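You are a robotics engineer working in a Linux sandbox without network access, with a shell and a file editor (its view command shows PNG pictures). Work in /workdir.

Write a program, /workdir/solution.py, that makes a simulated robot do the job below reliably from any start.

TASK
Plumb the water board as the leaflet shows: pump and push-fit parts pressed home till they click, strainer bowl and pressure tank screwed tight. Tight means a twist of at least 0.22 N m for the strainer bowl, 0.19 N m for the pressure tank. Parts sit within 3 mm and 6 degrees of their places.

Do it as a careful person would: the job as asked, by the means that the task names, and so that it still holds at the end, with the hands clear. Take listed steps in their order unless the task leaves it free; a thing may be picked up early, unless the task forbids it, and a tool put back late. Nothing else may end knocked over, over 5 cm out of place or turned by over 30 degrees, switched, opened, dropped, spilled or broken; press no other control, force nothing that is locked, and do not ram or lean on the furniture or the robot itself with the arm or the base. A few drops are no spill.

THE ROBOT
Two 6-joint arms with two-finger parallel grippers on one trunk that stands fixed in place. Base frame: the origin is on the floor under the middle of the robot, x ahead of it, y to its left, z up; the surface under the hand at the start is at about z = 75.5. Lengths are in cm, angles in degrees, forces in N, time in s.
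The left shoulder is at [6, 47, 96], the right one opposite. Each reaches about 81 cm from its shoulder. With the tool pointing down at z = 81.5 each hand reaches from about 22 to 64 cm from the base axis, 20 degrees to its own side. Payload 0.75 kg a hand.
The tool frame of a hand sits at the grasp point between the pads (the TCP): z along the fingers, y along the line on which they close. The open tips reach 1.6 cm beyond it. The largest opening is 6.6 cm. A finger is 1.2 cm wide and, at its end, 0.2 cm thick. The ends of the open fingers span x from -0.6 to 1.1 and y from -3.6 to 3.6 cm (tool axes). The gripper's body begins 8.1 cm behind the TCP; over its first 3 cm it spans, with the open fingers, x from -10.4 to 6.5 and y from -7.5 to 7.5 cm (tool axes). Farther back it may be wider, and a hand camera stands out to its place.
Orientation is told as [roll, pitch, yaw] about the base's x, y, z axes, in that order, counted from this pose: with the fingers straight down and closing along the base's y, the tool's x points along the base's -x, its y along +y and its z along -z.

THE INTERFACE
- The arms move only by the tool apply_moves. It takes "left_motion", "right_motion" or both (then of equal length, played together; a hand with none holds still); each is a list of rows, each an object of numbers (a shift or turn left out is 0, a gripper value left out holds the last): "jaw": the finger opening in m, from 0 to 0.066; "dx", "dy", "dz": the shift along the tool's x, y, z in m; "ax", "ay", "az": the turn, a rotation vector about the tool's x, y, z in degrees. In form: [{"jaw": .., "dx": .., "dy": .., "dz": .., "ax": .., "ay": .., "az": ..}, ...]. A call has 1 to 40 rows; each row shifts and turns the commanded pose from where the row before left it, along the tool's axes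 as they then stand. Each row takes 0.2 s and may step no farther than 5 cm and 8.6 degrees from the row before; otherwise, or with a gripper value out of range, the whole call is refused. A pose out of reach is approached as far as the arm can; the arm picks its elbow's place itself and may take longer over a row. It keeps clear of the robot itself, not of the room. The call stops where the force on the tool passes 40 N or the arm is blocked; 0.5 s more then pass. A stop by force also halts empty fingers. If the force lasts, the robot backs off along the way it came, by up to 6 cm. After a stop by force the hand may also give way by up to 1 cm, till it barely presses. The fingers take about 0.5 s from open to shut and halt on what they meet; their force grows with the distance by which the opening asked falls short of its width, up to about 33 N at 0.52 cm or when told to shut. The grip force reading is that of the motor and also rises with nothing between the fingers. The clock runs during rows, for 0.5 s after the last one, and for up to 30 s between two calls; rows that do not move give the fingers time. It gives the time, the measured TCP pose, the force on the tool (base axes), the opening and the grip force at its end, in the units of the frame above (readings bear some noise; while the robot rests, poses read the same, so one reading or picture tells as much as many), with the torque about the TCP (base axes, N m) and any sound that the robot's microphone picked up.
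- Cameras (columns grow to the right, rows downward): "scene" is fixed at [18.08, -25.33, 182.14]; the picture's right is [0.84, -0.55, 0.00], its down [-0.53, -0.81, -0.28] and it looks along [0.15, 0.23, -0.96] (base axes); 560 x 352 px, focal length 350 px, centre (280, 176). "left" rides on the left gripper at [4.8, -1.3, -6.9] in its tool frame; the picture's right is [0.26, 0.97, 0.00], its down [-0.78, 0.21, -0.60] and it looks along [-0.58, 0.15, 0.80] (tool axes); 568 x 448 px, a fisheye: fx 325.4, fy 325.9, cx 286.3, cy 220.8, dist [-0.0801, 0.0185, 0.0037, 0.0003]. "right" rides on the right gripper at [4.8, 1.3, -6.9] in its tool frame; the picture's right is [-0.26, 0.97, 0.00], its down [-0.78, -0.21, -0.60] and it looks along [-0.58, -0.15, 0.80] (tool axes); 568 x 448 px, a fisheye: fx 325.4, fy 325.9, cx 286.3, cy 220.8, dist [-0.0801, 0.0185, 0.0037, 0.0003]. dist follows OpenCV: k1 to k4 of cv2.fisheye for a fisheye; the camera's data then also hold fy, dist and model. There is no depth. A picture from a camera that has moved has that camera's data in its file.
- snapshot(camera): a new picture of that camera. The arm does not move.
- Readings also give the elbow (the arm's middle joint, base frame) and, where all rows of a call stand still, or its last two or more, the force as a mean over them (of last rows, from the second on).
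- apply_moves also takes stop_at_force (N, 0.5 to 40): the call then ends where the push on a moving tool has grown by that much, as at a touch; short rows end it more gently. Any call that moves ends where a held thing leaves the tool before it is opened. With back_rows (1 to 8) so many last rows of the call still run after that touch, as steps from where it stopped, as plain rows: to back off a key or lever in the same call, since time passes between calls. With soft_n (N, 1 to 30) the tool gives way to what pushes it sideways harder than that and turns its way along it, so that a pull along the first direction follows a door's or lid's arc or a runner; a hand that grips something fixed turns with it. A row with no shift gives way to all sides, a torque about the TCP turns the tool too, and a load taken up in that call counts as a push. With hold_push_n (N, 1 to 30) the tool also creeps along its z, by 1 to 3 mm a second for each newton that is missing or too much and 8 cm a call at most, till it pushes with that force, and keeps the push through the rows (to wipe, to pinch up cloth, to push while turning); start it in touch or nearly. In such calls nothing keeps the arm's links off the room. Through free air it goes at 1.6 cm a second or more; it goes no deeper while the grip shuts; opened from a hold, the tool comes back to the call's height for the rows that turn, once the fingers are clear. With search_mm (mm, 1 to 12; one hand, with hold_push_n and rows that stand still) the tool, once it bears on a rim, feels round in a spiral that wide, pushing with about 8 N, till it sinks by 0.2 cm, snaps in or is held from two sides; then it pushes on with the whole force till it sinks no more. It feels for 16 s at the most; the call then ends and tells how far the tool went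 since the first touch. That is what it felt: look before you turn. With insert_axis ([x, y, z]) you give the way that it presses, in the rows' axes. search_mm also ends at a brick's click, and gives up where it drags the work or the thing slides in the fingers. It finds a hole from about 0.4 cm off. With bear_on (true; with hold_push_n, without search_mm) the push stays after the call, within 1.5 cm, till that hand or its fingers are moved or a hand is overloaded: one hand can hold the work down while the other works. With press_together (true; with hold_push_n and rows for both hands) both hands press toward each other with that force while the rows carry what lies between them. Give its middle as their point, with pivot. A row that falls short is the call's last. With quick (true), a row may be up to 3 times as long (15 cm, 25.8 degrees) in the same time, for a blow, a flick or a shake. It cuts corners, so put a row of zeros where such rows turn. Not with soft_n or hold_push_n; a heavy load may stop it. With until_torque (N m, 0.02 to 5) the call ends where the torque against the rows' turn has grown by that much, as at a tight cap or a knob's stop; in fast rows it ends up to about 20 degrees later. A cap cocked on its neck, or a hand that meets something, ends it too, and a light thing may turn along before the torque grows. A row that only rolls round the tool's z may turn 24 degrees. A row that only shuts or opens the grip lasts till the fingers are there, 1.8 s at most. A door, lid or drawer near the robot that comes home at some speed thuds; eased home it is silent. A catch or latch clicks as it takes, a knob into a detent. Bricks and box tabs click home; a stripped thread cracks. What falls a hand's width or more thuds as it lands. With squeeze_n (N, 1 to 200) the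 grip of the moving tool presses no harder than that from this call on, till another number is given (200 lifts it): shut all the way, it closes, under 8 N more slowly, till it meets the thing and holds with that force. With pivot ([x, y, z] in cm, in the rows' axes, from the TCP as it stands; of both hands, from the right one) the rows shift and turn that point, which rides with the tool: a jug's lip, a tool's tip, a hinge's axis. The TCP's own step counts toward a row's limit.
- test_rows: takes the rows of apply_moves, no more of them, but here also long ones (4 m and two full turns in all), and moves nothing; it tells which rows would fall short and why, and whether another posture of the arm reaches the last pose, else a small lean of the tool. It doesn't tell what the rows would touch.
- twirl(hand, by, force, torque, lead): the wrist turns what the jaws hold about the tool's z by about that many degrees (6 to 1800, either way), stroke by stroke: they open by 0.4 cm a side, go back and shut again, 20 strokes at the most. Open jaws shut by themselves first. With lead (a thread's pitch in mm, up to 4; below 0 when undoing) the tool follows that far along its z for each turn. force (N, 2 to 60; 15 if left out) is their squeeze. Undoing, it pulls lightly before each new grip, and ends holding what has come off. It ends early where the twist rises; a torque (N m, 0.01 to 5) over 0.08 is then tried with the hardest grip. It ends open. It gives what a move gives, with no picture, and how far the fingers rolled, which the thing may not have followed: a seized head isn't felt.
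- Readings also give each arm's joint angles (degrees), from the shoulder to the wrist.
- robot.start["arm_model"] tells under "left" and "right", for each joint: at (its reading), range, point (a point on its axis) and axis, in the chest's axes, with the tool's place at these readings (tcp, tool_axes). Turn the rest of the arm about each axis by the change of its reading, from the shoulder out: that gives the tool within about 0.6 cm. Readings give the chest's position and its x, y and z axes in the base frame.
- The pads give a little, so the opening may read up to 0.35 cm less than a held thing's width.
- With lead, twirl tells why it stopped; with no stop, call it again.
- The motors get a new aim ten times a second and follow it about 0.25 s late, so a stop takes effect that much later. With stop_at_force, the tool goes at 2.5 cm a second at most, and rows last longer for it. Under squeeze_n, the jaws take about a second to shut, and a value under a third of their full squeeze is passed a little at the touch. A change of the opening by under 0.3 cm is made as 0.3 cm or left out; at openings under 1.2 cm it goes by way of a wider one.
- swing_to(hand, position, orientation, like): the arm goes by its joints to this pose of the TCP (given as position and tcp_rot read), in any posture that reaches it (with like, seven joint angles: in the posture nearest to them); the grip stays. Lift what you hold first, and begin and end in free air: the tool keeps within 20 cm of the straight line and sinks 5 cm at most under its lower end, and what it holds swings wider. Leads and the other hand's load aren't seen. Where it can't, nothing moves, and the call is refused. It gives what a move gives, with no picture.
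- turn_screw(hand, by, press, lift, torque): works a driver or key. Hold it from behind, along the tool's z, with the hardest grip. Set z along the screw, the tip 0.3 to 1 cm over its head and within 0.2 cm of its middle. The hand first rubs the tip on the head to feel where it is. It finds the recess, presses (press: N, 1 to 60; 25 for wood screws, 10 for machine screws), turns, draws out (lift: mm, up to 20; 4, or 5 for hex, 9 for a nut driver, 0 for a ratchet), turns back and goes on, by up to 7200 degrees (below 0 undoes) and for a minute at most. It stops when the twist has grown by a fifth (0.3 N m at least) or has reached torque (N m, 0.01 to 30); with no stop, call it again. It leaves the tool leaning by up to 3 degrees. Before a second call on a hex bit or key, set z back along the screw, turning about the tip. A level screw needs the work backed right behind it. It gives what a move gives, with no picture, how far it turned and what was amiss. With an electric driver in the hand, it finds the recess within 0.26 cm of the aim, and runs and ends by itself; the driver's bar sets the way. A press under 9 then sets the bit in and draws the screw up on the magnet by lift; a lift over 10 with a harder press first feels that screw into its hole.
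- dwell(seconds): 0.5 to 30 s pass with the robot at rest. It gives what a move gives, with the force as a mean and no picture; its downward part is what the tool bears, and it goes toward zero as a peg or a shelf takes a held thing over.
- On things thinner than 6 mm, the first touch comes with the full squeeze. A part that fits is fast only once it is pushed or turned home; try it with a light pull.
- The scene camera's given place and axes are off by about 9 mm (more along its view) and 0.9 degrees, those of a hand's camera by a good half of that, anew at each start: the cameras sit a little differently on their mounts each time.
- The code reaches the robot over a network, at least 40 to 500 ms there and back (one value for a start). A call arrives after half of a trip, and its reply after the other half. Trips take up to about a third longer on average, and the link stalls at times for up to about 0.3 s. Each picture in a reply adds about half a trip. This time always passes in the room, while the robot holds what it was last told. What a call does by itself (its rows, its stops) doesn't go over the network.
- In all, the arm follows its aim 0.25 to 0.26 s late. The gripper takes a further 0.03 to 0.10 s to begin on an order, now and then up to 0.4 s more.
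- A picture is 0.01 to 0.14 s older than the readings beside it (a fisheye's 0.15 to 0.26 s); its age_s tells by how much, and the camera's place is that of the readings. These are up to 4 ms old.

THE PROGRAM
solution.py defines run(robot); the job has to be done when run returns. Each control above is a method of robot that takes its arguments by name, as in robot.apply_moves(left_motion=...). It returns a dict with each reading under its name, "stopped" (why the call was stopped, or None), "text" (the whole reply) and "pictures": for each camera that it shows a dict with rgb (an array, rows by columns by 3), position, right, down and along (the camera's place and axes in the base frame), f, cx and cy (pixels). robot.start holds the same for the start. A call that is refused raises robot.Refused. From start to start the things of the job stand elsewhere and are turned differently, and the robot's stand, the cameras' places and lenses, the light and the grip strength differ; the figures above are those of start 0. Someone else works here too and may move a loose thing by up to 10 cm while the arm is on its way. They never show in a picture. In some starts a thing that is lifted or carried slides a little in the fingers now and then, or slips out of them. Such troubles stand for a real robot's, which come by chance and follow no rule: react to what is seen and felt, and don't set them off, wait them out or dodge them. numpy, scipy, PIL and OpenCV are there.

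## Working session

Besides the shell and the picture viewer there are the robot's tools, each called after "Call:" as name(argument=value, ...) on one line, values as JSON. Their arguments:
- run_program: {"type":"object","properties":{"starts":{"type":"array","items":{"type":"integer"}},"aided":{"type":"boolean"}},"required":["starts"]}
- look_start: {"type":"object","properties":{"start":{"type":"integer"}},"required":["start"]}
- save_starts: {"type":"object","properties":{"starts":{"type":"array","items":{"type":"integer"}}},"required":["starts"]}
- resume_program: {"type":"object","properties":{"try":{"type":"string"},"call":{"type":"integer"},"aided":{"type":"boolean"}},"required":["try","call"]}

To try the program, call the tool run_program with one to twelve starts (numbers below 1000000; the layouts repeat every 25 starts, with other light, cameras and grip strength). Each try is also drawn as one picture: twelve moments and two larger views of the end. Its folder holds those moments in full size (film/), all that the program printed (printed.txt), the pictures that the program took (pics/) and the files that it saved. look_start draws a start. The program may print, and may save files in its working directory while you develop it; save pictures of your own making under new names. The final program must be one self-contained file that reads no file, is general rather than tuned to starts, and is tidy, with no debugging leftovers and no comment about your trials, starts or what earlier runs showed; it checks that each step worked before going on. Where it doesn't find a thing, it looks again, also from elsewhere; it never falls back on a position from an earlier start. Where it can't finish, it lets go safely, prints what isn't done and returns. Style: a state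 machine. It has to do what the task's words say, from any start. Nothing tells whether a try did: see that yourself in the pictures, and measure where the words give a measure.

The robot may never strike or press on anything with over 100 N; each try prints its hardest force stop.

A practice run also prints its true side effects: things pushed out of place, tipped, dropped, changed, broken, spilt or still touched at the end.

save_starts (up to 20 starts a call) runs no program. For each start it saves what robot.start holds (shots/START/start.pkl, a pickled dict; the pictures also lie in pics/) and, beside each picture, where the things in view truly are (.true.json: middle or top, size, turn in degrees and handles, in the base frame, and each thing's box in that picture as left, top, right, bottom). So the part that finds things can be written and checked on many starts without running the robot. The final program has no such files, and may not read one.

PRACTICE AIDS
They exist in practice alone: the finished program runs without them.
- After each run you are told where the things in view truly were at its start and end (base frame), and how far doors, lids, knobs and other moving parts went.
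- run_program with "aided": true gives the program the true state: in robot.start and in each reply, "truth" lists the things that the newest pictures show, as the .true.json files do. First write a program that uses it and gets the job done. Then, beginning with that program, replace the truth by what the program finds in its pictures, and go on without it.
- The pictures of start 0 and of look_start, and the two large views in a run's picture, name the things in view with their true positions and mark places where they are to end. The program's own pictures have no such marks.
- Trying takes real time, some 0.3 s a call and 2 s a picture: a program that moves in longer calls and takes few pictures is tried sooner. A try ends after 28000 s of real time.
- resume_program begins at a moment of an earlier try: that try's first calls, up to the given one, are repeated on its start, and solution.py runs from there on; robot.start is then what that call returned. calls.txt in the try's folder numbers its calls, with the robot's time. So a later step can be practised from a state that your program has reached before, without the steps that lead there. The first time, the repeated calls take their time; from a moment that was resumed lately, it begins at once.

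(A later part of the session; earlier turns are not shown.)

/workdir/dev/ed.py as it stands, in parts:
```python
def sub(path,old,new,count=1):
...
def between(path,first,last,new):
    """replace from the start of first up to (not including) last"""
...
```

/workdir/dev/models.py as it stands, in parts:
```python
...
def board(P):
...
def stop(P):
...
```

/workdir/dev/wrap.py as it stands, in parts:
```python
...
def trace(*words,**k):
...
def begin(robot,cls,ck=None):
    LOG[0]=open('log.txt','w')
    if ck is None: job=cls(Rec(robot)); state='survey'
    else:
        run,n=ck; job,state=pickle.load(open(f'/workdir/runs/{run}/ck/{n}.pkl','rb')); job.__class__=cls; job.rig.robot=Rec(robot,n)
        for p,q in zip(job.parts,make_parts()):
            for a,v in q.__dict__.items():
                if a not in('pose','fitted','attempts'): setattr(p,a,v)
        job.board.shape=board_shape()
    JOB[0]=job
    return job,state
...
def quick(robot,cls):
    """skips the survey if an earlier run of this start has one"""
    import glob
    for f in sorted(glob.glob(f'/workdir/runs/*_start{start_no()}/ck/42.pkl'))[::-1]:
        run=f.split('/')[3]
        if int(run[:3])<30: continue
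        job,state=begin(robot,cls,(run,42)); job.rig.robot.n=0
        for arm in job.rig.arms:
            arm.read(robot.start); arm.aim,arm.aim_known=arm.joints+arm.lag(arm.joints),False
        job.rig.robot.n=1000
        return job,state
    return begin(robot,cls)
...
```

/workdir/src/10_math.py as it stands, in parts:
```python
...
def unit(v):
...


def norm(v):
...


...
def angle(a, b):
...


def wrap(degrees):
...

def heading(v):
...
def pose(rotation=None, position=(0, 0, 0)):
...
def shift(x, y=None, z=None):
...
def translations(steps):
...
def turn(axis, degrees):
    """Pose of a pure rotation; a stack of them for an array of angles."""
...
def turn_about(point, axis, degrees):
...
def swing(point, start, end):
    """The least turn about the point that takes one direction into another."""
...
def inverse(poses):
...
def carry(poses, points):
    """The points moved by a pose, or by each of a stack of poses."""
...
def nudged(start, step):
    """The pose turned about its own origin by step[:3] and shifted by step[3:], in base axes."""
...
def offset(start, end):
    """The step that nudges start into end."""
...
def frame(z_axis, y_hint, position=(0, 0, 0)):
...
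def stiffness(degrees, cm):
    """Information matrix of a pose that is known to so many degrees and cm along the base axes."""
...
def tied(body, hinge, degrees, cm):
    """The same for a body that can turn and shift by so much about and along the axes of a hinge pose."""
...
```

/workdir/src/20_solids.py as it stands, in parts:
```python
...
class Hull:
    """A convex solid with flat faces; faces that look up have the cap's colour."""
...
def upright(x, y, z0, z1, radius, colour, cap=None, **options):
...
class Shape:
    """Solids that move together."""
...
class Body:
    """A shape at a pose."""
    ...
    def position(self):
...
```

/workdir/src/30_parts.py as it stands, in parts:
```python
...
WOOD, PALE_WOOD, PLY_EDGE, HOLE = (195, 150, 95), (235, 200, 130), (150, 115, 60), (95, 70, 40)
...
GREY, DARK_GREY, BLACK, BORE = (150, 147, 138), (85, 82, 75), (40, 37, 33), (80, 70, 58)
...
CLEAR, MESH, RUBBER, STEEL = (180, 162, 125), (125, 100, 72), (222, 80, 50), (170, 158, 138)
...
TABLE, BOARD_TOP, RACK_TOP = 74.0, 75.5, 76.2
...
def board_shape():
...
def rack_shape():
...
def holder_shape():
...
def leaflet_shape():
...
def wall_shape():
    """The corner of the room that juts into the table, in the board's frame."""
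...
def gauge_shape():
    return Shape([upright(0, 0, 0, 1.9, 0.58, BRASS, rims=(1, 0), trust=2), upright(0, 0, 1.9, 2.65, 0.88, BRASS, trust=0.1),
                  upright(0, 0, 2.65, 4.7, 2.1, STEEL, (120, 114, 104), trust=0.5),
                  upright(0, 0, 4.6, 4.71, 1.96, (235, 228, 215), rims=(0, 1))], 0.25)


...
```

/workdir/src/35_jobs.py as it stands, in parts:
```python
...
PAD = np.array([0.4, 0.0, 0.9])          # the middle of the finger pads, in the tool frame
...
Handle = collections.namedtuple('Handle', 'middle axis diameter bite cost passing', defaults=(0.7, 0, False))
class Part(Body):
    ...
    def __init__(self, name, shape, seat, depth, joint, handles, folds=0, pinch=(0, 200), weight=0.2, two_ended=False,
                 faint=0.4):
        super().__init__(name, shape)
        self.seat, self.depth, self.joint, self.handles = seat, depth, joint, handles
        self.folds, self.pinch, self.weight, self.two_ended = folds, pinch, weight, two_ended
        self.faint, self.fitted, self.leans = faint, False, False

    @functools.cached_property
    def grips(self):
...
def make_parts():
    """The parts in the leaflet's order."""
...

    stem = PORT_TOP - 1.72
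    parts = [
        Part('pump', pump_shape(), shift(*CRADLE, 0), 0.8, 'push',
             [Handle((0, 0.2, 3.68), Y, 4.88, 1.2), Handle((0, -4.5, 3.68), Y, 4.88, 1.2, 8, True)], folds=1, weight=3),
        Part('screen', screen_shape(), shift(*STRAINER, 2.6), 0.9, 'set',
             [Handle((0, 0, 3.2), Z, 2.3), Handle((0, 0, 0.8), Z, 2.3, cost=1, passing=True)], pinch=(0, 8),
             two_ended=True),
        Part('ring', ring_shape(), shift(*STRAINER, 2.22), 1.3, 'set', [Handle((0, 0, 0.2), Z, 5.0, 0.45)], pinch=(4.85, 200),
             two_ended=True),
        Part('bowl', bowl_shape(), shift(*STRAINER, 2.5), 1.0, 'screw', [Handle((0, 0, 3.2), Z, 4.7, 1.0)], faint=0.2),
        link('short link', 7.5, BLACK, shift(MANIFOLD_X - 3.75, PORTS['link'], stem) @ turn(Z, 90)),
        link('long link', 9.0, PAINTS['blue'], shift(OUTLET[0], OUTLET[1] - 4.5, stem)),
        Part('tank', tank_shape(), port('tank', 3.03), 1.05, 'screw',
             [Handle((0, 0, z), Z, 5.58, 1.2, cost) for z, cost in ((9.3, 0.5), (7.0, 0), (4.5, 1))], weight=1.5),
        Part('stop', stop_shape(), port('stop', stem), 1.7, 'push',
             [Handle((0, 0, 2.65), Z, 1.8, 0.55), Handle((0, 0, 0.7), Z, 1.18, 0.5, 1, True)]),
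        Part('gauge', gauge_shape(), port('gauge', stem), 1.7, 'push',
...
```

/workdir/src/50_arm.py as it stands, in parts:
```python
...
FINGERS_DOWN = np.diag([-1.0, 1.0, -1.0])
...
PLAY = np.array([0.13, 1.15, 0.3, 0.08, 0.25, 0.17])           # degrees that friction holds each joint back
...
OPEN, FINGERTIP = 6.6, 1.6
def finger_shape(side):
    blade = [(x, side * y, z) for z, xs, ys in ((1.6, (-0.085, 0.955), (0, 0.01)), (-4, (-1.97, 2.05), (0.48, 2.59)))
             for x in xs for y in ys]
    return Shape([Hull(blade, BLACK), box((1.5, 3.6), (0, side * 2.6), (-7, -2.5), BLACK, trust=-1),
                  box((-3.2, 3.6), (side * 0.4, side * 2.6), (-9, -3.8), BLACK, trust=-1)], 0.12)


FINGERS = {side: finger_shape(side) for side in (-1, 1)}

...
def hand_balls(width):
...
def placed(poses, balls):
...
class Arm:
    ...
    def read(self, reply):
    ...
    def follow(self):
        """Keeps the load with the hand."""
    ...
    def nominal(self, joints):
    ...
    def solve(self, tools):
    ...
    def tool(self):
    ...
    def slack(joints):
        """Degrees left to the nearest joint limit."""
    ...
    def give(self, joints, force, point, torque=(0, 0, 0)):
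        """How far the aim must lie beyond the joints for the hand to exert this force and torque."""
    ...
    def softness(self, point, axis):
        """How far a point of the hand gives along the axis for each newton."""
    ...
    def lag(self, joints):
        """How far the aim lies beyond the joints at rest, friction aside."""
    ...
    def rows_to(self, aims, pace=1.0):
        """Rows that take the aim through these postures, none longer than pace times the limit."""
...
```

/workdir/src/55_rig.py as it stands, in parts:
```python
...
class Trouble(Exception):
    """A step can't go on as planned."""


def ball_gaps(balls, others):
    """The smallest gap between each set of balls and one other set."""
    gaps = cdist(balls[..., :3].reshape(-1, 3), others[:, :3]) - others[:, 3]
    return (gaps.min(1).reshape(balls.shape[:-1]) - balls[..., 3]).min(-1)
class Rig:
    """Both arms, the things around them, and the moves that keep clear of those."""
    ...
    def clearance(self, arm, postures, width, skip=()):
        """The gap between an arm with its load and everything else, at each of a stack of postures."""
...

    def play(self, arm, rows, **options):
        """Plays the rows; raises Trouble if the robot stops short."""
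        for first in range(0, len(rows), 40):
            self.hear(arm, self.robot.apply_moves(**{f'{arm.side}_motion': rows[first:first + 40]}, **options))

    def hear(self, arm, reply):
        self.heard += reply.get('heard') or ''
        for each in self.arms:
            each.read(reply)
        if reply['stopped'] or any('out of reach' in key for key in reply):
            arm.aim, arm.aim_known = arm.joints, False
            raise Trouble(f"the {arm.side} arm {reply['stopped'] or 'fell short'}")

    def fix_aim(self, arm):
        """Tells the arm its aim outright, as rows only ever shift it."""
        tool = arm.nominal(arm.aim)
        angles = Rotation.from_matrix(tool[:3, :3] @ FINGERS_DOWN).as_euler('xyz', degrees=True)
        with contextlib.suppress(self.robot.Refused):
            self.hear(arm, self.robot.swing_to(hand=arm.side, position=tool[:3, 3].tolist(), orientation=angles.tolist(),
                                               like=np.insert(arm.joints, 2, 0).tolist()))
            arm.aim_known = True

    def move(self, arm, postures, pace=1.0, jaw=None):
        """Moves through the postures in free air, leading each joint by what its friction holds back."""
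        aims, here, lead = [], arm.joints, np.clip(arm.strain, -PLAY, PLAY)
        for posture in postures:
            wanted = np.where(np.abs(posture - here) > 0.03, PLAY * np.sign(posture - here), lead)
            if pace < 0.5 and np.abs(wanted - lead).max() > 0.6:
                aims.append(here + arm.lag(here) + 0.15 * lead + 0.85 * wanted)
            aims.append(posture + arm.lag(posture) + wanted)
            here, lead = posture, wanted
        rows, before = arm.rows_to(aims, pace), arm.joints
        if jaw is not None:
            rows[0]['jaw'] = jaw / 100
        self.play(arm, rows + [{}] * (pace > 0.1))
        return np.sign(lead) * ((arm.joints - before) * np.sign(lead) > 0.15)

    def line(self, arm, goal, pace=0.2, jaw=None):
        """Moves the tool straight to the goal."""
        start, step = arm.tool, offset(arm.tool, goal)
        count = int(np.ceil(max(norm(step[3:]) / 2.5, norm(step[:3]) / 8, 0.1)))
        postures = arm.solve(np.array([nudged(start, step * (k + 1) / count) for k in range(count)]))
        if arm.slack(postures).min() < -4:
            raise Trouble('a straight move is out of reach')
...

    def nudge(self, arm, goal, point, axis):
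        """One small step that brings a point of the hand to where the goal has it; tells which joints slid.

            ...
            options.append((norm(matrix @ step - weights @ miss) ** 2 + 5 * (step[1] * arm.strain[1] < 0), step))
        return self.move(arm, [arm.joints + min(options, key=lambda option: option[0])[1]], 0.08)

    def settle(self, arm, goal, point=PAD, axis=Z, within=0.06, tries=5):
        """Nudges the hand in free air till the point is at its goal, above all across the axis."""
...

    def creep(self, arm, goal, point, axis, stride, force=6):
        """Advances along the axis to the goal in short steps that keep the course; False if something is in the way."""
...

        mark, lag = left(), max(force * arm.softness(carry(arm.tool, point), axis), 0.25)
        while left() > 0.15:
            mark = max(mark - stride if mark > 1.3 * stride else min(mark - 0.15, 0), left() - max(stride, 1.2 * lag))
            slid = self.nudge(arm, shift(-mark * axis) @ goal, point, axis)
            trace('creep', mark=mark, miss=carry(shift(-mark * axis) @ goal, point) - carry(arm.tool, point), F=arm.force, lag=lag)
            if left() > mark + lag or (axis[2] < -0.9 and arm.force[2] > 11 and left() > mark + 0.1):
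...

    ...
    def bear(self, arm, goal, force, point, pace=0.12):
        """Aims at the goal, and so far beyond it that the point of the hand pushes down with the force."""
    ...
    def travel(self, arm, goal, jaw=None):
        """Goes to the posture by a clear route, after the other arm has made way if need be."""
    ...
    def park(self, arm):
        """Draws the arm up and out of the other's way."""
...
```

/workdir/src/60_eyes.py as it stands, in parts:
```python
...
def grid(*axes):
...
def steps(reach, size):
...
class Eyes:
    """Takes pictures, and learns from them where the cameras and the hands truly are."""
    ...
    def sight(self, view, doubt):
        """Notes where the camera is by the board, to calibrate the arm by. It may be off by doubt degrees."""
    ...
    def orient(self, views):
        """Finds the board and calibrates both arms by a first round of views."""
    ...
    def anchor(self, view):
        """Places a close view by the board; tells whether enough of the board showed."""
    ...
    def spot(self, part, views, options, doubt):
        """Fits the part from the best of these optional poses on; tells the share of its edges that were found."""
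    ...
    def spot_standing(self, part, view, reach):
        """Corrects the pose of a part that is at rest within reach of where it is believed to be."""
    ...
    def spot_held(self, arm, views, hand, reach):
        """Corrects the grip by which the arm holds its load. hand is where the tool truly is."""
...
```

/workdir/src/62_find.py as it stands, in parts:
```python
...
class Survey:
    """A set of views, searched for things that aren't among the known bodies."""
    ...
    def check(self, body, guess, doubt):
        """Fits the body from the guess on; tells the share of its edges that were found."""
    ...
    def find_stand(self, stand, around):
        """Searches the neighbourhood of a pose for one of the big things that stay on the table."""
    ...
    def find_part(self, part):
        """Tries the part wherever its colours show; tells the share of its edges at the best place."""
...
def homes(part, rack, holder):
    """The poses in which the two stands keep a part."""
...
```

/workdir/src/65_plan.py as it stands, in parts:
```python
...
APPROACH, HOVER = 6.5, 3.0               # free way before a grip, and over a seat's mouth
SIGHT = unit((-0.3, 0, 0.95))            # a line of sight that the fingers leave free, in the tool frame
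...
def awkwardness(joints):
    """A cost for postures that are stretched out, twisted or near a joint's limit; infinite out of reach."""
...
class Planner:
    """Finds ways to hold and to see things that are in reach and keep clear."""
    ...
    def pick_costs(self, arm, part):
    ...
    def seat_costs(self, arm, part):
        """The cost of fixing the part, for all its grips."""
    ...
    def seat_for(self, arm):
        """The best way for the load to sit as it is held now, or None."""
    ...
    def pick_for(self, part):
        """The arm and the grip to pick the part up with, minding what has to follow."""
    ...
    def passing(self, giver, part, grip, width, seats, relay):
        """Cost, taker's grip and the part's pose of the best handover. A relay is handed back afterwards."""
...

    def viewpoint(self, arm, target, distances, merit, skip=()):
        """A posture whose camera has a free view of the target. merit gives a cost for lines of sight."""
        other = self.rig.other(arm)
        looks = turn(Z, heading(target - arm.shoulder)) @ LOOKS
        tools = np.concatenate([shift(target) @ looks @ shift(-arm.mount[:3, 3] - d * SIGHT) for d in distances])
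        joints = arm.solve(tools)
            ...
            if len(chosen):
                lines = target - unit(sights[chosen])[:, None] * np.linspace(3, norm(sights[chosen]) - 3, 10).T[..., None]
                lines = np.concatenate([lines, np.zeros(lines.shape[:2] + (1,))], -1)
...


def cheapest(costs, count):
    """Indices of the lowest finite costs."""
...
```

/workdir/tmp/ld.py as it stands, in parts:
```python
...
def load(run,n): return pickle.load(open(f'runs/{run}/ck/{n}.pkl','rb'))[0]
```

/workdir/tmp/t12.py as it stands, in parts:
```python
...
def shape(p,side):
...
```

View /workdir/tmp/a.png

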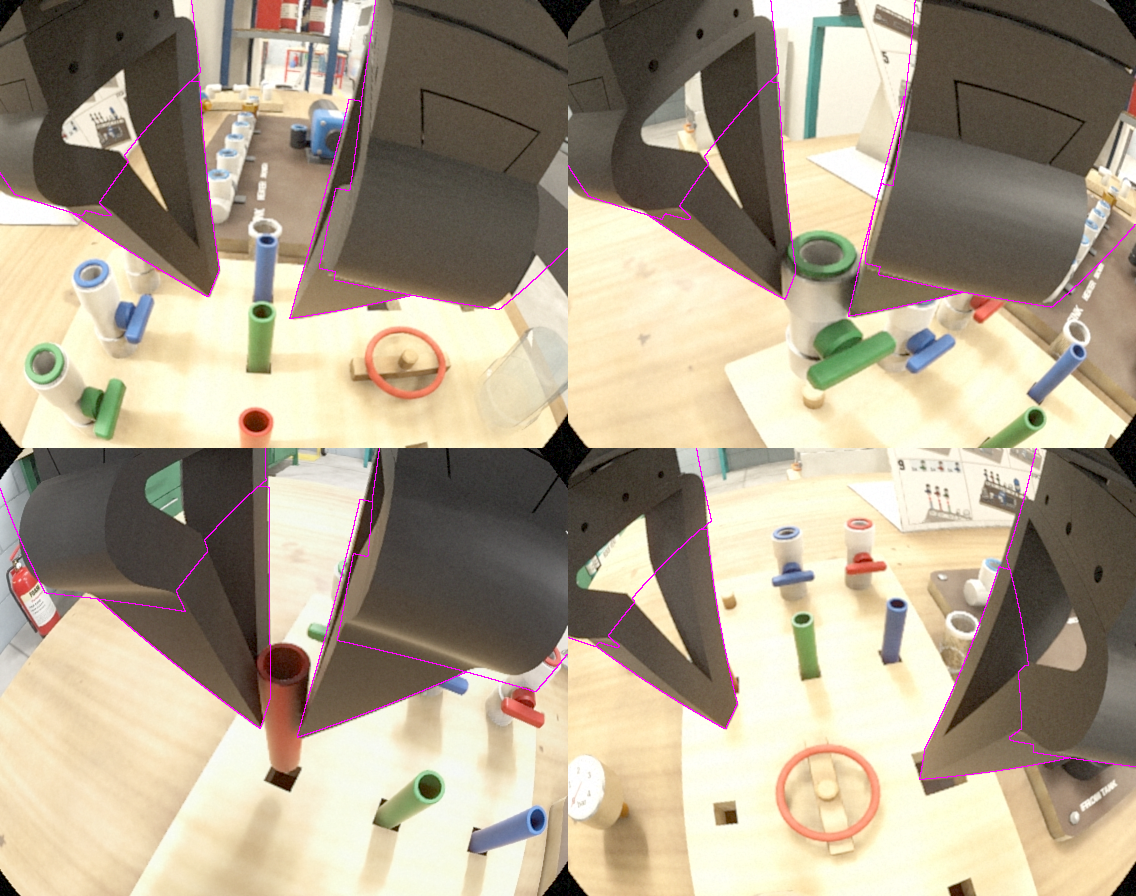

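```bash
cd /workdir; python3 - <<'E'
import sys; sys.path.insert(0,'dev')
from ed import *
between('50_arm.py',"    return Shape([Hull(blade, BLACK), box(","FINGERS = ","""    return Shape([Hull(blade, BLACK), Rod((1.6, side * 0.54, -4), (1.6, side * 2.6, -4), 0.6, BLACK, trust=-1),
                  box((-2.6, 2.4), (side * 0.7, side * 3.3), (-9, -3.95), BLACK, trust=-1)], 0.12)


""")
sub('30_parts.py',"""upright(0, 0, 2.65, 4.7, 2.1, STEEL, (120, 114, 104), trust=0.5),
                  upright(0, 0, 4.6, 4.71, 1.96, (235, 228, 215), rims=(0, 1))]""","""upright(0, 0, 2.65, 4.7, 2.1, STEEL, rims=(1, 0), trust=0.2),
                  upright(0, 0, 4.6, 4.71, 2.06, (235, 228, 215), rims=(0, 1))]""")
sub('35_jobs.py',"[Handle((0, 0, 0.2), Z, 5.0, 0.45)], pinch=(4.85, 200),\n             two_ended=True)","[Handle((0, 0, 0.2), Z, 5.0, 0.7)], pinch=(4.6, 200),\n             two_ended=True)")
sub('35_jobs.py',"        self.faint, self.fitted, self.leans = faint, False, False\n","        self.faint, self.leans = faint, False\n        self.threaded, self.fitted, self.setbacks = False, False, 0\n")
# rig
between('55_rig.py',"    def play(self","    def fix_aim","""    def play(self, arm, rows, **options):
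        \"\"\"Plays the rows; raises Trouble if the robot stops short.\"\"\"
        for first in range(0, len(rows), 40):
            self.hear(arm, self.robot.apply_moves(**{f'{arm.side}_motion': rows[first:first + 40]}, **options))

    def hear(self, arm, reply):
        self.heard += reply.get('heard') or ''
        for each in self.arms:
            each.read(reply)
        if reply['stopped'] or any('out of reach' in key for key in reply):
            arm.aim, arm.aim_known = arm.joints, False
            reason = reply['stopped'] or 'fell short'
            raise (Twisted if 'torque' in reason else Trouble)(f'the {arm.side} arm {reason}')

""")
sub('55_rig.py','''    """A step can't go on as planned."""
''','''    """A step can't go on as planned."""


class Twisted(Trouble):
    """A turning hand has met the torque at which it was to stop."""
''')
between('55_rig.py',"    def move(self","    def line(","""    def move(self, arm, postures, pace=1.0, jaw=None, push=0, **options):
        \"\"\"Moves through the postures, leading each joint by what its friction holds back, and pushing down so hard.\"\"\"
        aims, here, lead = [], arm.joints, np.clip(arm.strain, -PLAY, PLAY)
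        for posture in postures:
            extra = arm.give(posture, -push * Z, arm.nominal(posture)[:3, 3])
            way = posture - here + extra
            wanted = np.where(np.abs(way) > 0.03, PLAY * np.sign(way), lead)
            if pace < 0.5 and np.abs(wanted - lead).max() > 0.6:
                aims.append(here + arm.lag(here) + 0.15 * lead + 0.85 * wanted)
            aims.append(posture + arm.lag(posture) + wanted + extra)
            here, lead = posture, wanted
        rows, before = arm.rows_to(aims, pace), arm.joints
        if jaw is not None:
            rows[0]['jaw'] = jaw / 100
        self.play(arm, rows + [{}] * (pace > 0.1), **options, **({'quick': True} if pace > 1 else {}))
        return np.sign(lead) * ((arm.joints - before) * np.sign(lead) > 0.15)

""")
sub('55_rig.py',"    def nudge(self, arm, goal, point, axis):","    def nudge(self, arm, goal, point, axis, pace=0.08):")
sub('55_rig.py',"key=lambda option: option[0])[1]], 0.08)","key=lambda option: option[0])[1]], pace)")
sub('55_rig.py',"    def creep(self, arm, goal, point, axis, stride, force=6):","    def creep(self, arm, goal, point, axis, stride, pace=0.08):")
sub('55_rig.py',"max(force * arm.softness","max(6 * arm.softness")
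sub('55_rig.py',"shift(-mark * axis) @ goal, point, axis)\n","shift(-mark * axis) @ goal, point, axis, pace)\n")
# planner
sub('65_plan.py',"    def viewpoint(self,","""    def swing_range(self, arm, tool, axis_point):
        \"\"\"How far the open hand can turn each way from this pose, round an upright axis.\"\"\"
        ends = []
        for way in (-1, 1):
            angles = way * np.arange(0, 340, 5)
            joints = arm.solve(turn_about(axis_point, Z, angles) @ tool)
            gaps = self.rig.gaps(arm.balls(joints, min(arm.handle.diameter + 1.1, OPEN)), [arm.load])
            free = (arm.slack(joints) > 4) & (gaps > 0.15)
            free = free[1:] & (np.abs(np.diff(joints, axis=0)).max(1) < 20)
            ends.append(angles[np.cumprod(free).sum()])
        return ends

    def resting_place(self, arm):
        \"\"\"A tool pose that has the load just over a free spot of the table.\"\"\"
        spots = grid(np.arange(26, 62, 4), np.arange(-64, 65, 4), [0])
        tools = translations(spots - arm.tool[:3, 3] * (1, 1, 0)) @ arm.tool
        balls = placed(arm.tool, hand_balls(OPEN))
        lowest = min(carry(arm.load.pose, arm.load.shape.marks)[:, 2].min(), (balls[:, 2] - balls[:, 3]).min())
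        tools = shift(0, 0, TABLE + 0.5 - lowest) @ tools
        costs = awkwardness(arm.solve(tools)) + awkwardness(arm.solve(shift(0, 0, HOVER) @ tools))
        for index in cheapest(costs, len(costs)):
            if self.rig.clearance(arm, arm.solve(tools[index])[None], OPEN)[0] > 0.2:
                return tools[index]
        raise Trouble('there is no free spot on the table')

    def viewpoint(self,""")
E
cat > src/70_job.py <<'E'
# ---------------------------------------------------------------- the job

# Where each camera looks in the survey: x, y to its own side, tilt, heading and roll.
SURVEY = [(44, 2, 10, 0, 0), (31, 14, 0, 0, -30), (44, 22, 30, 45, 70), (29, 33, 0, 0, 0), (29, 52, 0, 0, 30),
          (49, 42, 0, 0, 0), (66, 33, 15, 0, 0), (64, 12, 30, -25, -45), (57, -2, 32, 5, 10)]
UNSEEN = Body('unseen', Shape([box((22, 95), (-75, 75), (TABLE, 88.5), WOOD)]), np.eye(4))
PATIENCE = 8                             # setbacks with one part before the job is given up
PUSHES = (13, 19, 24, 28, 32, 36, 40)    # N, tried in turn till a part clicks
TWIST = 0.36                             # N m at which a thread is left


class Lost(Trouble):
    """The part isn't where it was believed to be."""


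class Job:
    """The state machine. Each state is a method that returns the next one."""

    def __init__(self, robot):
        self.rig = Rig(robot)
        self.eyes = Eyes(self.rig)
        self.board = self.eyes.board
        self.planner = Planner(self.rig, self.board)
        self.parts = make_parts()
        self.part, self.arm, self.seat, self.trouble = self.parts[0], None, None, None

    def step(self, state):
        try:
            return state()
        except (Trouble, self.rig.robot.Refused) as trouble:
            trace('TROUBLE', str(trouble)[:150])
            self.trouble = trouble
            self.part.setbacks += 1
            if state == self.finish:
                return None
            return self.recover if self.part.setbacks <= PATIENCE else self.finish

    # -- finding things

    def look_round(self):
        rig, views, bodies = self.rig, [], self.rig.bodies
        rig.bodies = [UNSEEN, *bodies]
        try:
            for arm in (rig.right, rig.left):
                views.append(self.eyes.view(arm))
                for x, y, tilt, swung, roll in SURVEY:
                    target = np.array([x, -arm.sign * y, RACK_TOP])
                    look = (turn(Z, heading(target - arm.shoulder) + arm.sign * swung) @ turn(Y, -tilt)
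                            @ pose(FINGERS_DOWN) @ turn(Z, arm.sign * roll))
                    posture = arm.solve(shift(target) @ look @ shift(-arm.mount[:3, 3] - 30 * SIGHT))
                    if rig.gaps(arm.balls(posture, OPEN), [UNSEEN]) > 1.5:
                        rig.travel(arm, posture, OPEN)
                        views.append(self.eyes.view(arm))
                rig.park(arm)
        finally:
            rig.bodies = bodies
        return views

    def survey(self):
        """Looks over the whole table, and finds everything that isn't fitted yet."""
        views = self.look_round()
        if not self.rig.bodies:
            self.eyes.orient(views)
        self.rig.bodies = known = [self.board, Body('wall', wall_shape(), self.board.pose)]
        known += [part for part in self.parts if part.fitted or part.threaded]
        rack, holder = Body('rack', rack_shape()), Body('holder', holder_shape())
        survey = Survey(views, known)
        for stand, x, y, z in ((rack, 0, 32, RACK_TOP), (holder, 11, -34, RACK_TOP),
                               (Body('leaflet', leaflet_shape()), 24, 0, TABLE)):
            survey.find_stand(stand, shift(*(self.board.position[:2] + (x, y)), z))
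            known.append(stand)
        for part in self.parts:
            if part not in known and any(survey.check(part, home, stiffness((0.3, 0.3, 10), 0.3))[0] > part.faint
                                         for home in homes(part, rack, holder)):
                part.leans = False
                known.append(part)
        for sure in (0.25, 0):
            survey = Survey(views, known)
            for part in sorted(self.parts, key=lambda part: -part.shape.reach):
                if part not in known and survey.find_part(part) > part.faint + sure:
                    known.append(part)
        for part in self.parts:
            if part not in known:
                part.pose = None
                known.append(part)
        return self.choose

    def locate(self):
        """Looks for the part from several sides, round where it last was."""
        part, rig, views = self.part, self.rig, []
        target = np.r_[part.middle[:2], RACK_TOP + 1]
        part.pose = None
        arm = min(rig.arms, key=lambda arm: norm(arm.shoulder - target))
        for _ in range(5):
            def merit(sights):
                used = [unit(target - view.position) for view in views]
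                return norm(sights) / 8 + 3 * unit(sights)[:, 2] + sum(4 * np.exp(-(angle(sights, u) / 25) ** 2) for u in used)
            rig.travel(arm, self.planner.viewpoint(arm, target, (23, 28, 34), merit, clear=6), OPEN)
            views.append(self.eyes.view(arm))
        share = Survey(views, [body for body in rig.bodies if body.pose is not None]).find_part(part)
        trace('located', share, part.pose is not None and part.middle)
        if share > part.faint + 0.1:
            return self.choose
        part.pose = None
        return self.survey

    def choose(self):
        waiting = [part for part in self.parts if not part.fitted]
        if not waiting:
            return self.finish
        self.part = waiting[0]
        return self.regrip if self.part.threaded else self.pick

    # -- getting hold of a part

    def take(self, arm, index):
        """Closes the hand on the part with one of its grips, looking twice on the way."""
        part, rig, giver = self.part, self.rig, self.rig.other(arm)
        grip, width, opening = part.grips.poses[index], part.grips.widths[index], part.grips.openings[index]
        rig.travel(arm, arm.solve(part.pose @ grip @ shift(0, 0, -APPROACH)), opening)
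        for reach in (1.4, 0.5):
            view, before = self.eyes.view(arm), part.pose
            if giver.load:
                options = translations(grid(*3 * [steps(reach / 2, reach / 6)])) @ part.pose
                share = self.eyes.spot(part, [view], options, tied(part, shift(part.middle), 2, reach / 3))
                giver.grip = inverse(part.pose) @ giver.tool
            else:
                share = self.eyes.spot_standing(part, view, reach)
            if share < part.faint * (1 if reach > 1 else 0.7):
                raise Lost(f'the {part.name} is not in its place')
            if not part.folds:
                part.pose = shift(part.position - before[:3, 3]) @ swing(before[:3, 3], before[:3, 2], part.pose[:3, 2]) @ before
            if reach > 1:
                rig.line(arm, part.pose @ grip @ shift(0, 0, -3.2), 0.15)
        axis = arm.tool[:3, 2]
        rig.settle(arm, part.pose @ grip @ shift(0, 0, -2.6), axis=axis, within=0.15)
        if not rig.creep(arm, part.pose @ grip, PAD, axis, 0.9):
            raise Lost(f'the fingers met something at the {part.name}')
        rig.settle(arm, part.pose @ grip, axis=axis, within=0.1, tries=3)
        handle, miss = part.grips.handles[index], offset(grip @ shift(PAD), inverse(part.pose) @ arm.tool @ shift(PAD))
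        rig.grip(arm, *part.pinch)
        trace('gripped', miss=miss, width=arm.width, wanted=width, lean=angle(grip[:3, 2], -Z), tilt=angle(axis, -Z), q=arm.joints)
        if not width - 0.7 < arm.width < width + 0.4:
            raise Lost(f'the fingers missed the {part.name}')
        closing, square = grip[:3, 1], np.cross(grip[:3, 1], handle.axis)
        miss -= np.r_[square * (miss[:3] @ square), closing * (miss[3:] @ closing)]
        giver.load, arm.load, arm.handle, arm.grip = None, part, handle, nudged(grip @ shift(PAD), miss) @ shift(-PAD)
        self.arm = arm

    def let_go(self, arm):
        """Opens the fingers a little and draws the hand back."""
        arm.load = None
        self.rig.grip(arm, min(arm.width + 1.1, OPEN))
        self.rig.line(arm, arm.tool @ shift(0, 0, -APPROACH / 2), 0.12)

    def pick(self):
        if self.part.pose is None:
            raise Lost(f'the {self.part.name} has not been seen')
        self.take(*self.planner.pick_for(self.part))
        return self.lift

    def lift(self):
        self.rig.line(self.arm, shift(0, 0, HOVER + 1) @ self.arm.tool, 0.08)
        return self.inspect

    def inspect(self):
        """Looks how the part lies in the hand, and decides which hand is to fix it."""
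        arm = self.arm
        view = self.eyes.view(arm)
        if self.eyes.spot_held(arm, [view], arm.tool, 0.6) < self.part.faint:
            self.eyes.spot_held(arm, [view], arm.tool, 1.5)
        self.seat = self.planner.seat_for(arm)
        return self.hand_over if self.seat is None else self.align

    def hand_over(self):
        giver, taker, part = self.arm, self.rig.other(self.arm), self.part
        seats = {arm: self.planner.seat_costs(arm, part) for arm in self.rig.arms}
        cost, index, place = min((self.planner.passing(giver, part, giver.grip, giver.handle.diameter, seats, relay)
                                  for relay in (False, True)), key=lambda option: option[0])
        if index is None:
            return self.set_down
        self.rig.travel(giver, giver.solve(place @ giver.grip))
        self.eyes.spot_held(giver, [self.eyes.view(giver)], giver.tool, 0.6)
        self.take(taker, index)
        self.let_go(giver)
        self.rig.line(giver, giver.tool @ shift(0, 0, -APPROACH / 2))
        return self.inspect

    def set_down(self):
        """Lays the part on the table, to be picked up afresh."""
        arm = self.arm
        place = self.planner.resting_place(arm)
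        self.rig.travel(arm, arm.solve(shift(0, 0, HOVER) @ place))
        self.rig.creep(arm, shift(0, 0, -0.3) @ place, PAD, -Z, 0.9)
        self.let_go(arm)
        raise Lost(f'the {self.part.name} had to be laid down')

    # -- bringing it to its seat

    def height(self):
        """How far the part is above its seat."""
        return self.part.position[2] - self.seat[2, 3]

    def aside(self):
        """How far the part is beside its seat."""
        return self.part.position[:2] - self.seat[:2, 3]

    def over(self, height):
        """The tool's pose with the part so far above its seat."""
        return shift(0, 0, height) @ self.seat @ self.arm.grip

    @property
    def foot(self):
        """The part's lower end, in the tool frame."""
        return inverse(self.arm.grip)[:3, 3]

    def measure(self, reach):
        """Finds the held part's pose against the board, with both cameras."""
        arm, other = self.arm, self.rig.other(self.arm)
        views = [self.eyes.view(arm), self.eyes.view(other)]
        anchored = [self.eyes.anchor(view) for view in views]
        hand = views[0].pose @ inverse(arm.mount)
        arm.grip = arm.grip @ inverse(arm.bias)
        for size in (reach, 1.5):
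            if self.eyes.spot_held(arm, views[:1 + anchored[1]], hand, size) > self.part.faint:
                break
        arm.bias = inverse(hand) @ arm.tool
        arm.grip = arm.grip @ arm.bias
        arm.follow()

    def align(self):
        """Holds the part over its seat, with the other camera looking on from the side."""
        arm, other, part, rig = self.arm, self.rig.other(self.arm), self.part, self.rig
        rig.travel(arm, arm.solve(self.over(part.depth + HOVER)))
        mouth, closing = self.seat[:3, 3] + (part.depth + 0.5) * Z, self.over(0)[:3, 1]
        rig.travel(other, self.planner.viewpoint(
            other, mouth, (14, 18, 23, 29, 36),
            lambda sights: norm(sights) / 6 - 4 * (unit(sights) @ closing) ** 2 + 4 * unit(sights)[:, 2] ** 2, [part]), OPEN)
        arm.bias = np.eye(4)
        self.measure(0.8)
        if arm.slack(arm.solve(self.over(0))) < 0:
            return self.inspect
        return self.enter

    def enter(self):
        """Dips the part at its seat's mouth, a little farther round each time, till it goes in."""
        arm, part, rig = self.arm, self.part, self.rig
        for dip in range(9):
            if dip % 3 == 0:
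                rig.line(arm, self.over(part.depth + 1.1), 0.1)
                rig.settle(arm, self.over(part.depth + 1.1), self.foot, within=0.2, tries=2)
                self.measure(0.4)
            else:
                rig.line(arm, shift(0, 0, part.depth + 1.1 - self.height()) @ arm.tool, 0.1)
            count = dip + 9 * (part.setbacks % 2) * (dip > 0)
            aside = translations([0.08 * np.sqrt(count) * turn(Z, 137.5 * count)[:3, 0]])[0]
            rig.line(arm, aside @ self.over(part.depth + 0.4), 0.08)
            rig.settle(arm, aside @ self.over(part.depth + 0.3), self.foot)
            rig.heard, stride = '', np.clip(10 * arm.softness(part.position, Z), 0.5, 1.1)
            self.show(f'over {dip}')
            rig.creep(arm, aside @ self.over(max(part.depth - 0.8, 0)), self.foot, -Z, stride, 0.25)
            self.show('dipped')
            if self.start_thread(aside) if part.joint == 'screw' else self.height() < part.depth - 0.42:
                return {'push': self.press, 'set': self.settle_in, 'screw': self.screw}[part.joint]
        raise Trouble(f'the {part.name} does not go in')

    def show(self, tag):
        trace(tag, h=self.height(), xy=self.aside(), tilt=offset(self.seat, self.part.pose)[:3], F=self.arm.force,
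              T=self.arm.torque, w=self.arm.width, s=self.rig.heard)

    # -- fixing it

    def press(self):
        """Pushes harder and harder till the part clicks."""
        arm, part, rig = self.arm, self.part, self.rig
        rig.creep(arm, self.over(0.15), self.foot, -Z, 0.5)
        self.show('in')
        with contextlib.suppress(Trouble):
            for force in PUSHES:
                if 'snap' in rig.heard or self.height() < -0.7:
                    break
                rig.bear(arm, self.over(self.height() - 0.1), force, self.foot)
                self.show(f'F{force}')
            rig.bear(arm, arm.tool, 0, self.foot)
        if 'snap' not in rig.heard:
            raise Trouble(f'the {part.name} did not click')
        self.let_go(arm)
        return self.done

    def settle_in(self):
        """Lowers a part that only rests in its seat, lets go and looks whether it lies there."""
        arm, part = self.arm, self.part
        self.rig.creep(arm, self.over(0.1), self.foot, -Z, 0.4)
        self.show('in')
        self.let_go(arm)
        view = self.eyes.view(arm)
        self.eyes.anchor(view)
        part.pose = self.seat
        share = self.eyes.spot(part, [view], translations(grid(steps(0.4, 0.2), steps(0.4, 0.2), steps(1.2, 0.3))) @ self.seat,
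                               stiffness(6, 0.5))
        self.show('rests')
        if share < part.faint or norm(self.aside()) > 0.35 or self.height() > 0.6 or angle(part.pose[:3, 2], Z) > 8:
            raise Lost(f'the {part.name} does not lie in its seat')
        return self.done

    def swing_to(self, spin, **options):
        """Turns the hand round the seat's axis to the spin, which counts from the grip's own."""
        arm, centre = self.arm, self.seat[:3, 3]
        spins = np.linspace(self.spin(), spin, int(abs(spin - self.spin()) / 8) + 2)[1:]
        hold = shift(0, 0, arm.tool[2, 3] - self.hold[2, 3]) @ self.hold if arm.load else self.hold
        self.rig.move(arm, arm.solve(turn_about(centre, Z, spins) @ hold), **options)

    def spin(self):
        middle = sum(self.swing) / 2
        return middle + wrap(heading((self.arm.tool @ inverse(self.hold))[:3, 0]) - middle)

    def plan_strokes(self):
        self.hold = self.over(0.4)
        self.swing = self.planner.swing_range(self.arm, self.hold, self.seat[:3, 3])
        trace('swing', self.swing)

    def start_thread(self, aside):
        """Turns the part in by one stroke; tells whether it then withstands a light pull."""
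        arm, rig = self.arm, self.rig
        if norm(self.aside() - aside[:2, 3]) > 0.25:
            return False
        self.plan_strokes()
        with contextlib.suppress(Twisted):
            self.swing_to(max(self.swing[0], -120), pace=0.6, push=4, until_torque=TWIST)
        self.show('started')
        before = self.height()
        rig.line(arm, shift(0, 0, np.clip(7 * arm.softness(self.part.position, Z), 0.6, 1.0)) @ arm.tool, 0.1)
        self.show('pulled')
        self.part.threaded = self.height() - before < 0.3
        if not self.part.threaded:
            rig.line(arm, shift(0, 0, 0.6) @ arm.tool, 0.1)
            self.hold = self.over(self.part.depth + 1.1)
            self.rig.move(arm, arm.solve(turn_about(self.seat[:3, 3], Z, np.linspace(self.spin(), 0, 12)[1:]) @ self.hold))
        return self.part.threaded

    def screw(self):
        """Turns the part stroke by stroke, till it has twice stopped the hand within a few degrees."""
        arm, part, rig = self.arm, self.part, self.rig
        turned, stops = 0, 0
        while turned < 2200:
            if self.spin() - self.swing[0] < 25:
                self.wind_back()
            start = self.spin()
            try:
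                self.swing_to(self.swing[0], pace=0.5 if stops else 1.0, push=2, until_torque=TWIST)
                stops = 0
            except Twisted as e:
                stops = stops + 1 if start - self.spin() < 15 else 1
                trace(str(e)[:200])
            turned += start - self.spin()
            self.show(f'turned {turned:.0f}')
            if stops == 2:
                self.let_go(arm)
                return self.done
            if stops:
                self.wind_back(10)
        raise Trouble(f'the {part.name} does not get tight')

    def wind_back(self, by=360):
        """Opens the fingers, turns them back and takes hold again."""
        arm, part, rig = self.arm, self.part, self.rig
        rig.bear(arm, arm.tool, 0, self.foot)
        arm.load, part.pose = None, shift(0, 0, 0.4) @ self.seat
        rig.grip(arm, min(arm.handle.diameter + 1.1, OPEN))
        spin = min(self.spin() + by, self.swing[1])
        self.swing_to(spin, pace=2.5 if self.hold[2, 2] < -0.97 else 1.0)
        rig.settle(arm, turn_about(self.seat[:3, 3], Z, spin) @ self.hold, within=0.12, tries=2)
        rig.grip(arm, *part.pinch)
        if arm.width < arm.handle.diameter - 0.7:
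            part.threaded = False
            raise Lost(f'the {part.name} has left its thread')
        arm.load, arm.grip = part, inverse(part.pose) @ arm.tool

    def regrip(self):
        """Takes hold of a part that is on its thread already."""
        part = self.part
        part.pose = shift(0, 0, 0.4) @ self.seat
        costs = {arm: self.planner.pick_costs(arm, part) + self.planner.seat_costs(arm, part) for arm in self.rig.arms}
        arm = min(costs, key=lambda arm: costs[arm].min())
        part.threaded = False
        self.take(arm, costs[arm].argmin())
        part.threaded = True
        self.plan_strokes()
        return self.screw

    def done(self):
        self.part.fitted, self.part.pose = True, self.seat
        return self.choose

    # -- setbacks and the end

    def holding(self):
        """The arm that still has the part between its fingers, if any."""
        for arm in self.rig.arms:
            if arm.load:
                self.rig.grip(arm, *self.part.pinch)
                if arm.width > max(arm.handle.diameter - 0.7, self.part.pinch[0] + 0.05):
                    return arm
                arm.load = None
        return None

    def withdraw(self, arm):
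        """Frees an empty hand that may be touching something."""
        if self.rig.clearance(arm, arm.joints[None], arm.width)[0] < 1.5:
            with contextlib.suppress(Trouble):
                self.let_go(arm)

    def recover(self):
        """Goes on with the part if it is still in hand; else frees the hands and looks for it."""
        holder = None if self.part.threaded else self.holding()
        for arm in self.rig.arms:
            if arm is not holder:
                arm.load = None
                self.withdraw(arm)
        if holder:
            self.arm = holder
            return self.lift if self.rig.clearance(holder, holder.joints[None], holder.width)[0] < 2 else self.inspect
        if self.part.threaded:
            return self.regrip
        return self.survey if self.part.pose is None else self.locate

    def finish(self):
        """Lays down what is still in hand, and takes the hands away."""
        with contextlib.suppress(Trouble):
            self.arm = None if self.part.threaded or self.part.fitted else self.holding()
            if self.arm:
                self.lift()
                self.set_down()
        for arm in self.rig.arms:
            if not arm.load or self.part.threaded:
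                self.withdraw(arm)
        for arm in sorted(self.rig.arms, key=lambda arm: arm is self.arm):
            with contextlib.suppress(Trouble):
                self.rig.park(arm)


def run(robot):
    job = Job(robot)
    state = job.survey
    while state:
        state = job.step(state)
    waiting = [part.name for part in job.parts if not part.fitted]
    print(f"Not done: {', '.join(waiting)} ({job.trouble})." if waiting else 'The water board is plumbed.')
E
python3 - <<'E'
import sys; sys.path.insert(0,'dev')
from ed import *
sub('65_plan.py',"def viewpoint(self, arm, target, distances, merit, skip=()):","def viewpoint(self, arm, target, distances, merit, skip=(), clear=3):")
sub('65_plan.py',"merit gives a cost for lines of sight.\"\"\"","merit gives a cost for lines of sight.\n\n        Things within clear of the target may be in the way.\n        \"\"\"")
sub('65_plan.py',"np.linspace(3, norm(sights[chosen]) - 3, 10)","np.linspace(clear, norm(sights[chosen]) - 3, 10)")
sub('/workdir/dev/wrap.py',"        job.rig.robot.n=1000\n        return job,state","        job.rig.robot.n=1000\n        return job,'choose'")
sub('/workdir/dev/wrap.py',"if a not in('pose','fitted','attempts'): setattr(p,a,v)","if a not in('pose','fitted','leans','threaded','setbacks') or not hasattr(p,a): setattr(p,a,v)")
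sub('/workdir/dev/wrap.py',"        job.board.shape=board_shape()\n","        job.board.shape=board_shape(); job.__dict__.setdefault('trouble',None)\n")
E
cat > dev/exp.py <<'E'
from wrap import *
import wrap as W, resource
class J(Job): pass
def run(robot):
    job,state=begin(robot,J); state=getattr(job,state)
    W.enter(job,state); state=job.step(state); W.enter(job,state)
    for p in job.parts: trace(p.name,None if p.pose is None else p.middle,p.leans)
    print(resource.getrusage(0).ru_maxrss//1000,'MB',[p.name for p in job.parts if p.pose is None])
E
python3 -c "
import sys; sys.path.insert(0,'dev'); import exp"; cat tmp/t10.py | head -20
```

```text
import sys; sys.path.insert(0,'dev')
import S
from S import *
ims=[]
def tr(*w,fit=None,step=None):
    v=fit.outlines[0].view; v.rgb=v.rgb.astype(np.uint8); print([round(fit.support(o.body)[0],2) for o in fit.outlines],step,end=' ')
    ims.append(draw(v,fit.outlines,1)[:350])
S.trace=tr
for s in range(12):
    rig,e,V,T=pickle.load(open(f'tmp/sv{s}.pkl','rb'))
    for a in rig.arms:
        old=a.mount; Eyes.fit_mount(a,[v for v in V if v.arm is a]); print(s,a.side,'change',offset(old,a.mount))
cv2.imwrite('tmp/a.png',tile(ims[:6],3)[...,::-1])
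```

```bash
cd /workdir; python3 tmp/t10.py 2>&1 | cut -c1-130 | awk 'NR%2'; free -m | head -2
```

```text
[np.float64(0.97), np.float64(0.99)] [ 0.14 -0.26  0.25 -0.43 -0.58 -0.62] 0 left change [ 0.08 -0.24 -0.64  0.18 -0.33 -0.54]
[np.float64(0.99), np.float64(0.99)] [-0.14  0.11 -0.06  0.57  0.23 -0.3 ] 1 left change [-0.04 -0.08  0.07  0.    0.01  0.05]
[np.float64(0.99), np.float64(0.98)] [ 0.26 -0.34 -0.58  0.24 -0.2  -0.11] 2 left change [-0.02 -0.32  0.02  0.03  0.01  0.09]
[np.float64(0.99), np.float64(0.98)] [ 0.02 -0.49 -0.01  0.   -0.03  0.15] 3 left change [-0.01 -0.33  0.11  0.04  0.02  0.07]
[np.float64(0.99), np.float64(0.99)] [ 0.37 -0.21 -0.03  0.51 -0.14 -0.84] 4 left change [ 0.04 -0.2   0.15  0.02  0.03  0.09]
[np.float64(0.99), np.float64(0.98)] [ 0.25  0.46  0.04 -0.32  0.14  0.32] 5 left change [ 0.06  0.06  0.06 -0.    0.02 -0.  ]
[np.float64(0.99), np.float64(0.98)] [ 0.19 -0.1  -0.52  0.03  0.18  0.41] 6 left change [-0.02 -0.15 -0.01  0.    0.    0.06]
[np.float64(0.99), np.float64(0.99)] [ 0.66 -0.23 -0.28 -0.75  0.03  0.71] 7 left change [ 0.04 -0.08  0.05  0.01  0.01  0.03]
[np.float64(0.99), np.float64(0.99)] [ 0.03 -0.1  -0.36  0.24 -0.08 -0.04] 8 left change [-0.06 -0.17  0.02  0.01  0.    0.08]
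[np.float64(0.99), np.float64(0.99)] [ 0.16  0.13 -0.51 -0.18 -0.13  0.5 ] 9 left change [-0.06 -0.07 -0.05  0.01 -0.01  0.03]
[np.float64(0.99), np.float64(0.99)] [-0.14 -0.41  0.21  0.42  0.29 -0.64] 10 left change [-0.02 -0.33  0.14  0.03  0.02  0.1 ]
[np.float64(0.99), np.float64(0.98)] [ 0.18 -0.19  0.18  0.09 -0.12 -0.01] 11 left change [ 0.02 -0.2   0.2   0.02  0.03  0.07]
               total        used        free      shared  buff/cache   available
Mem:            3984         401        3322          13         484        3583
```

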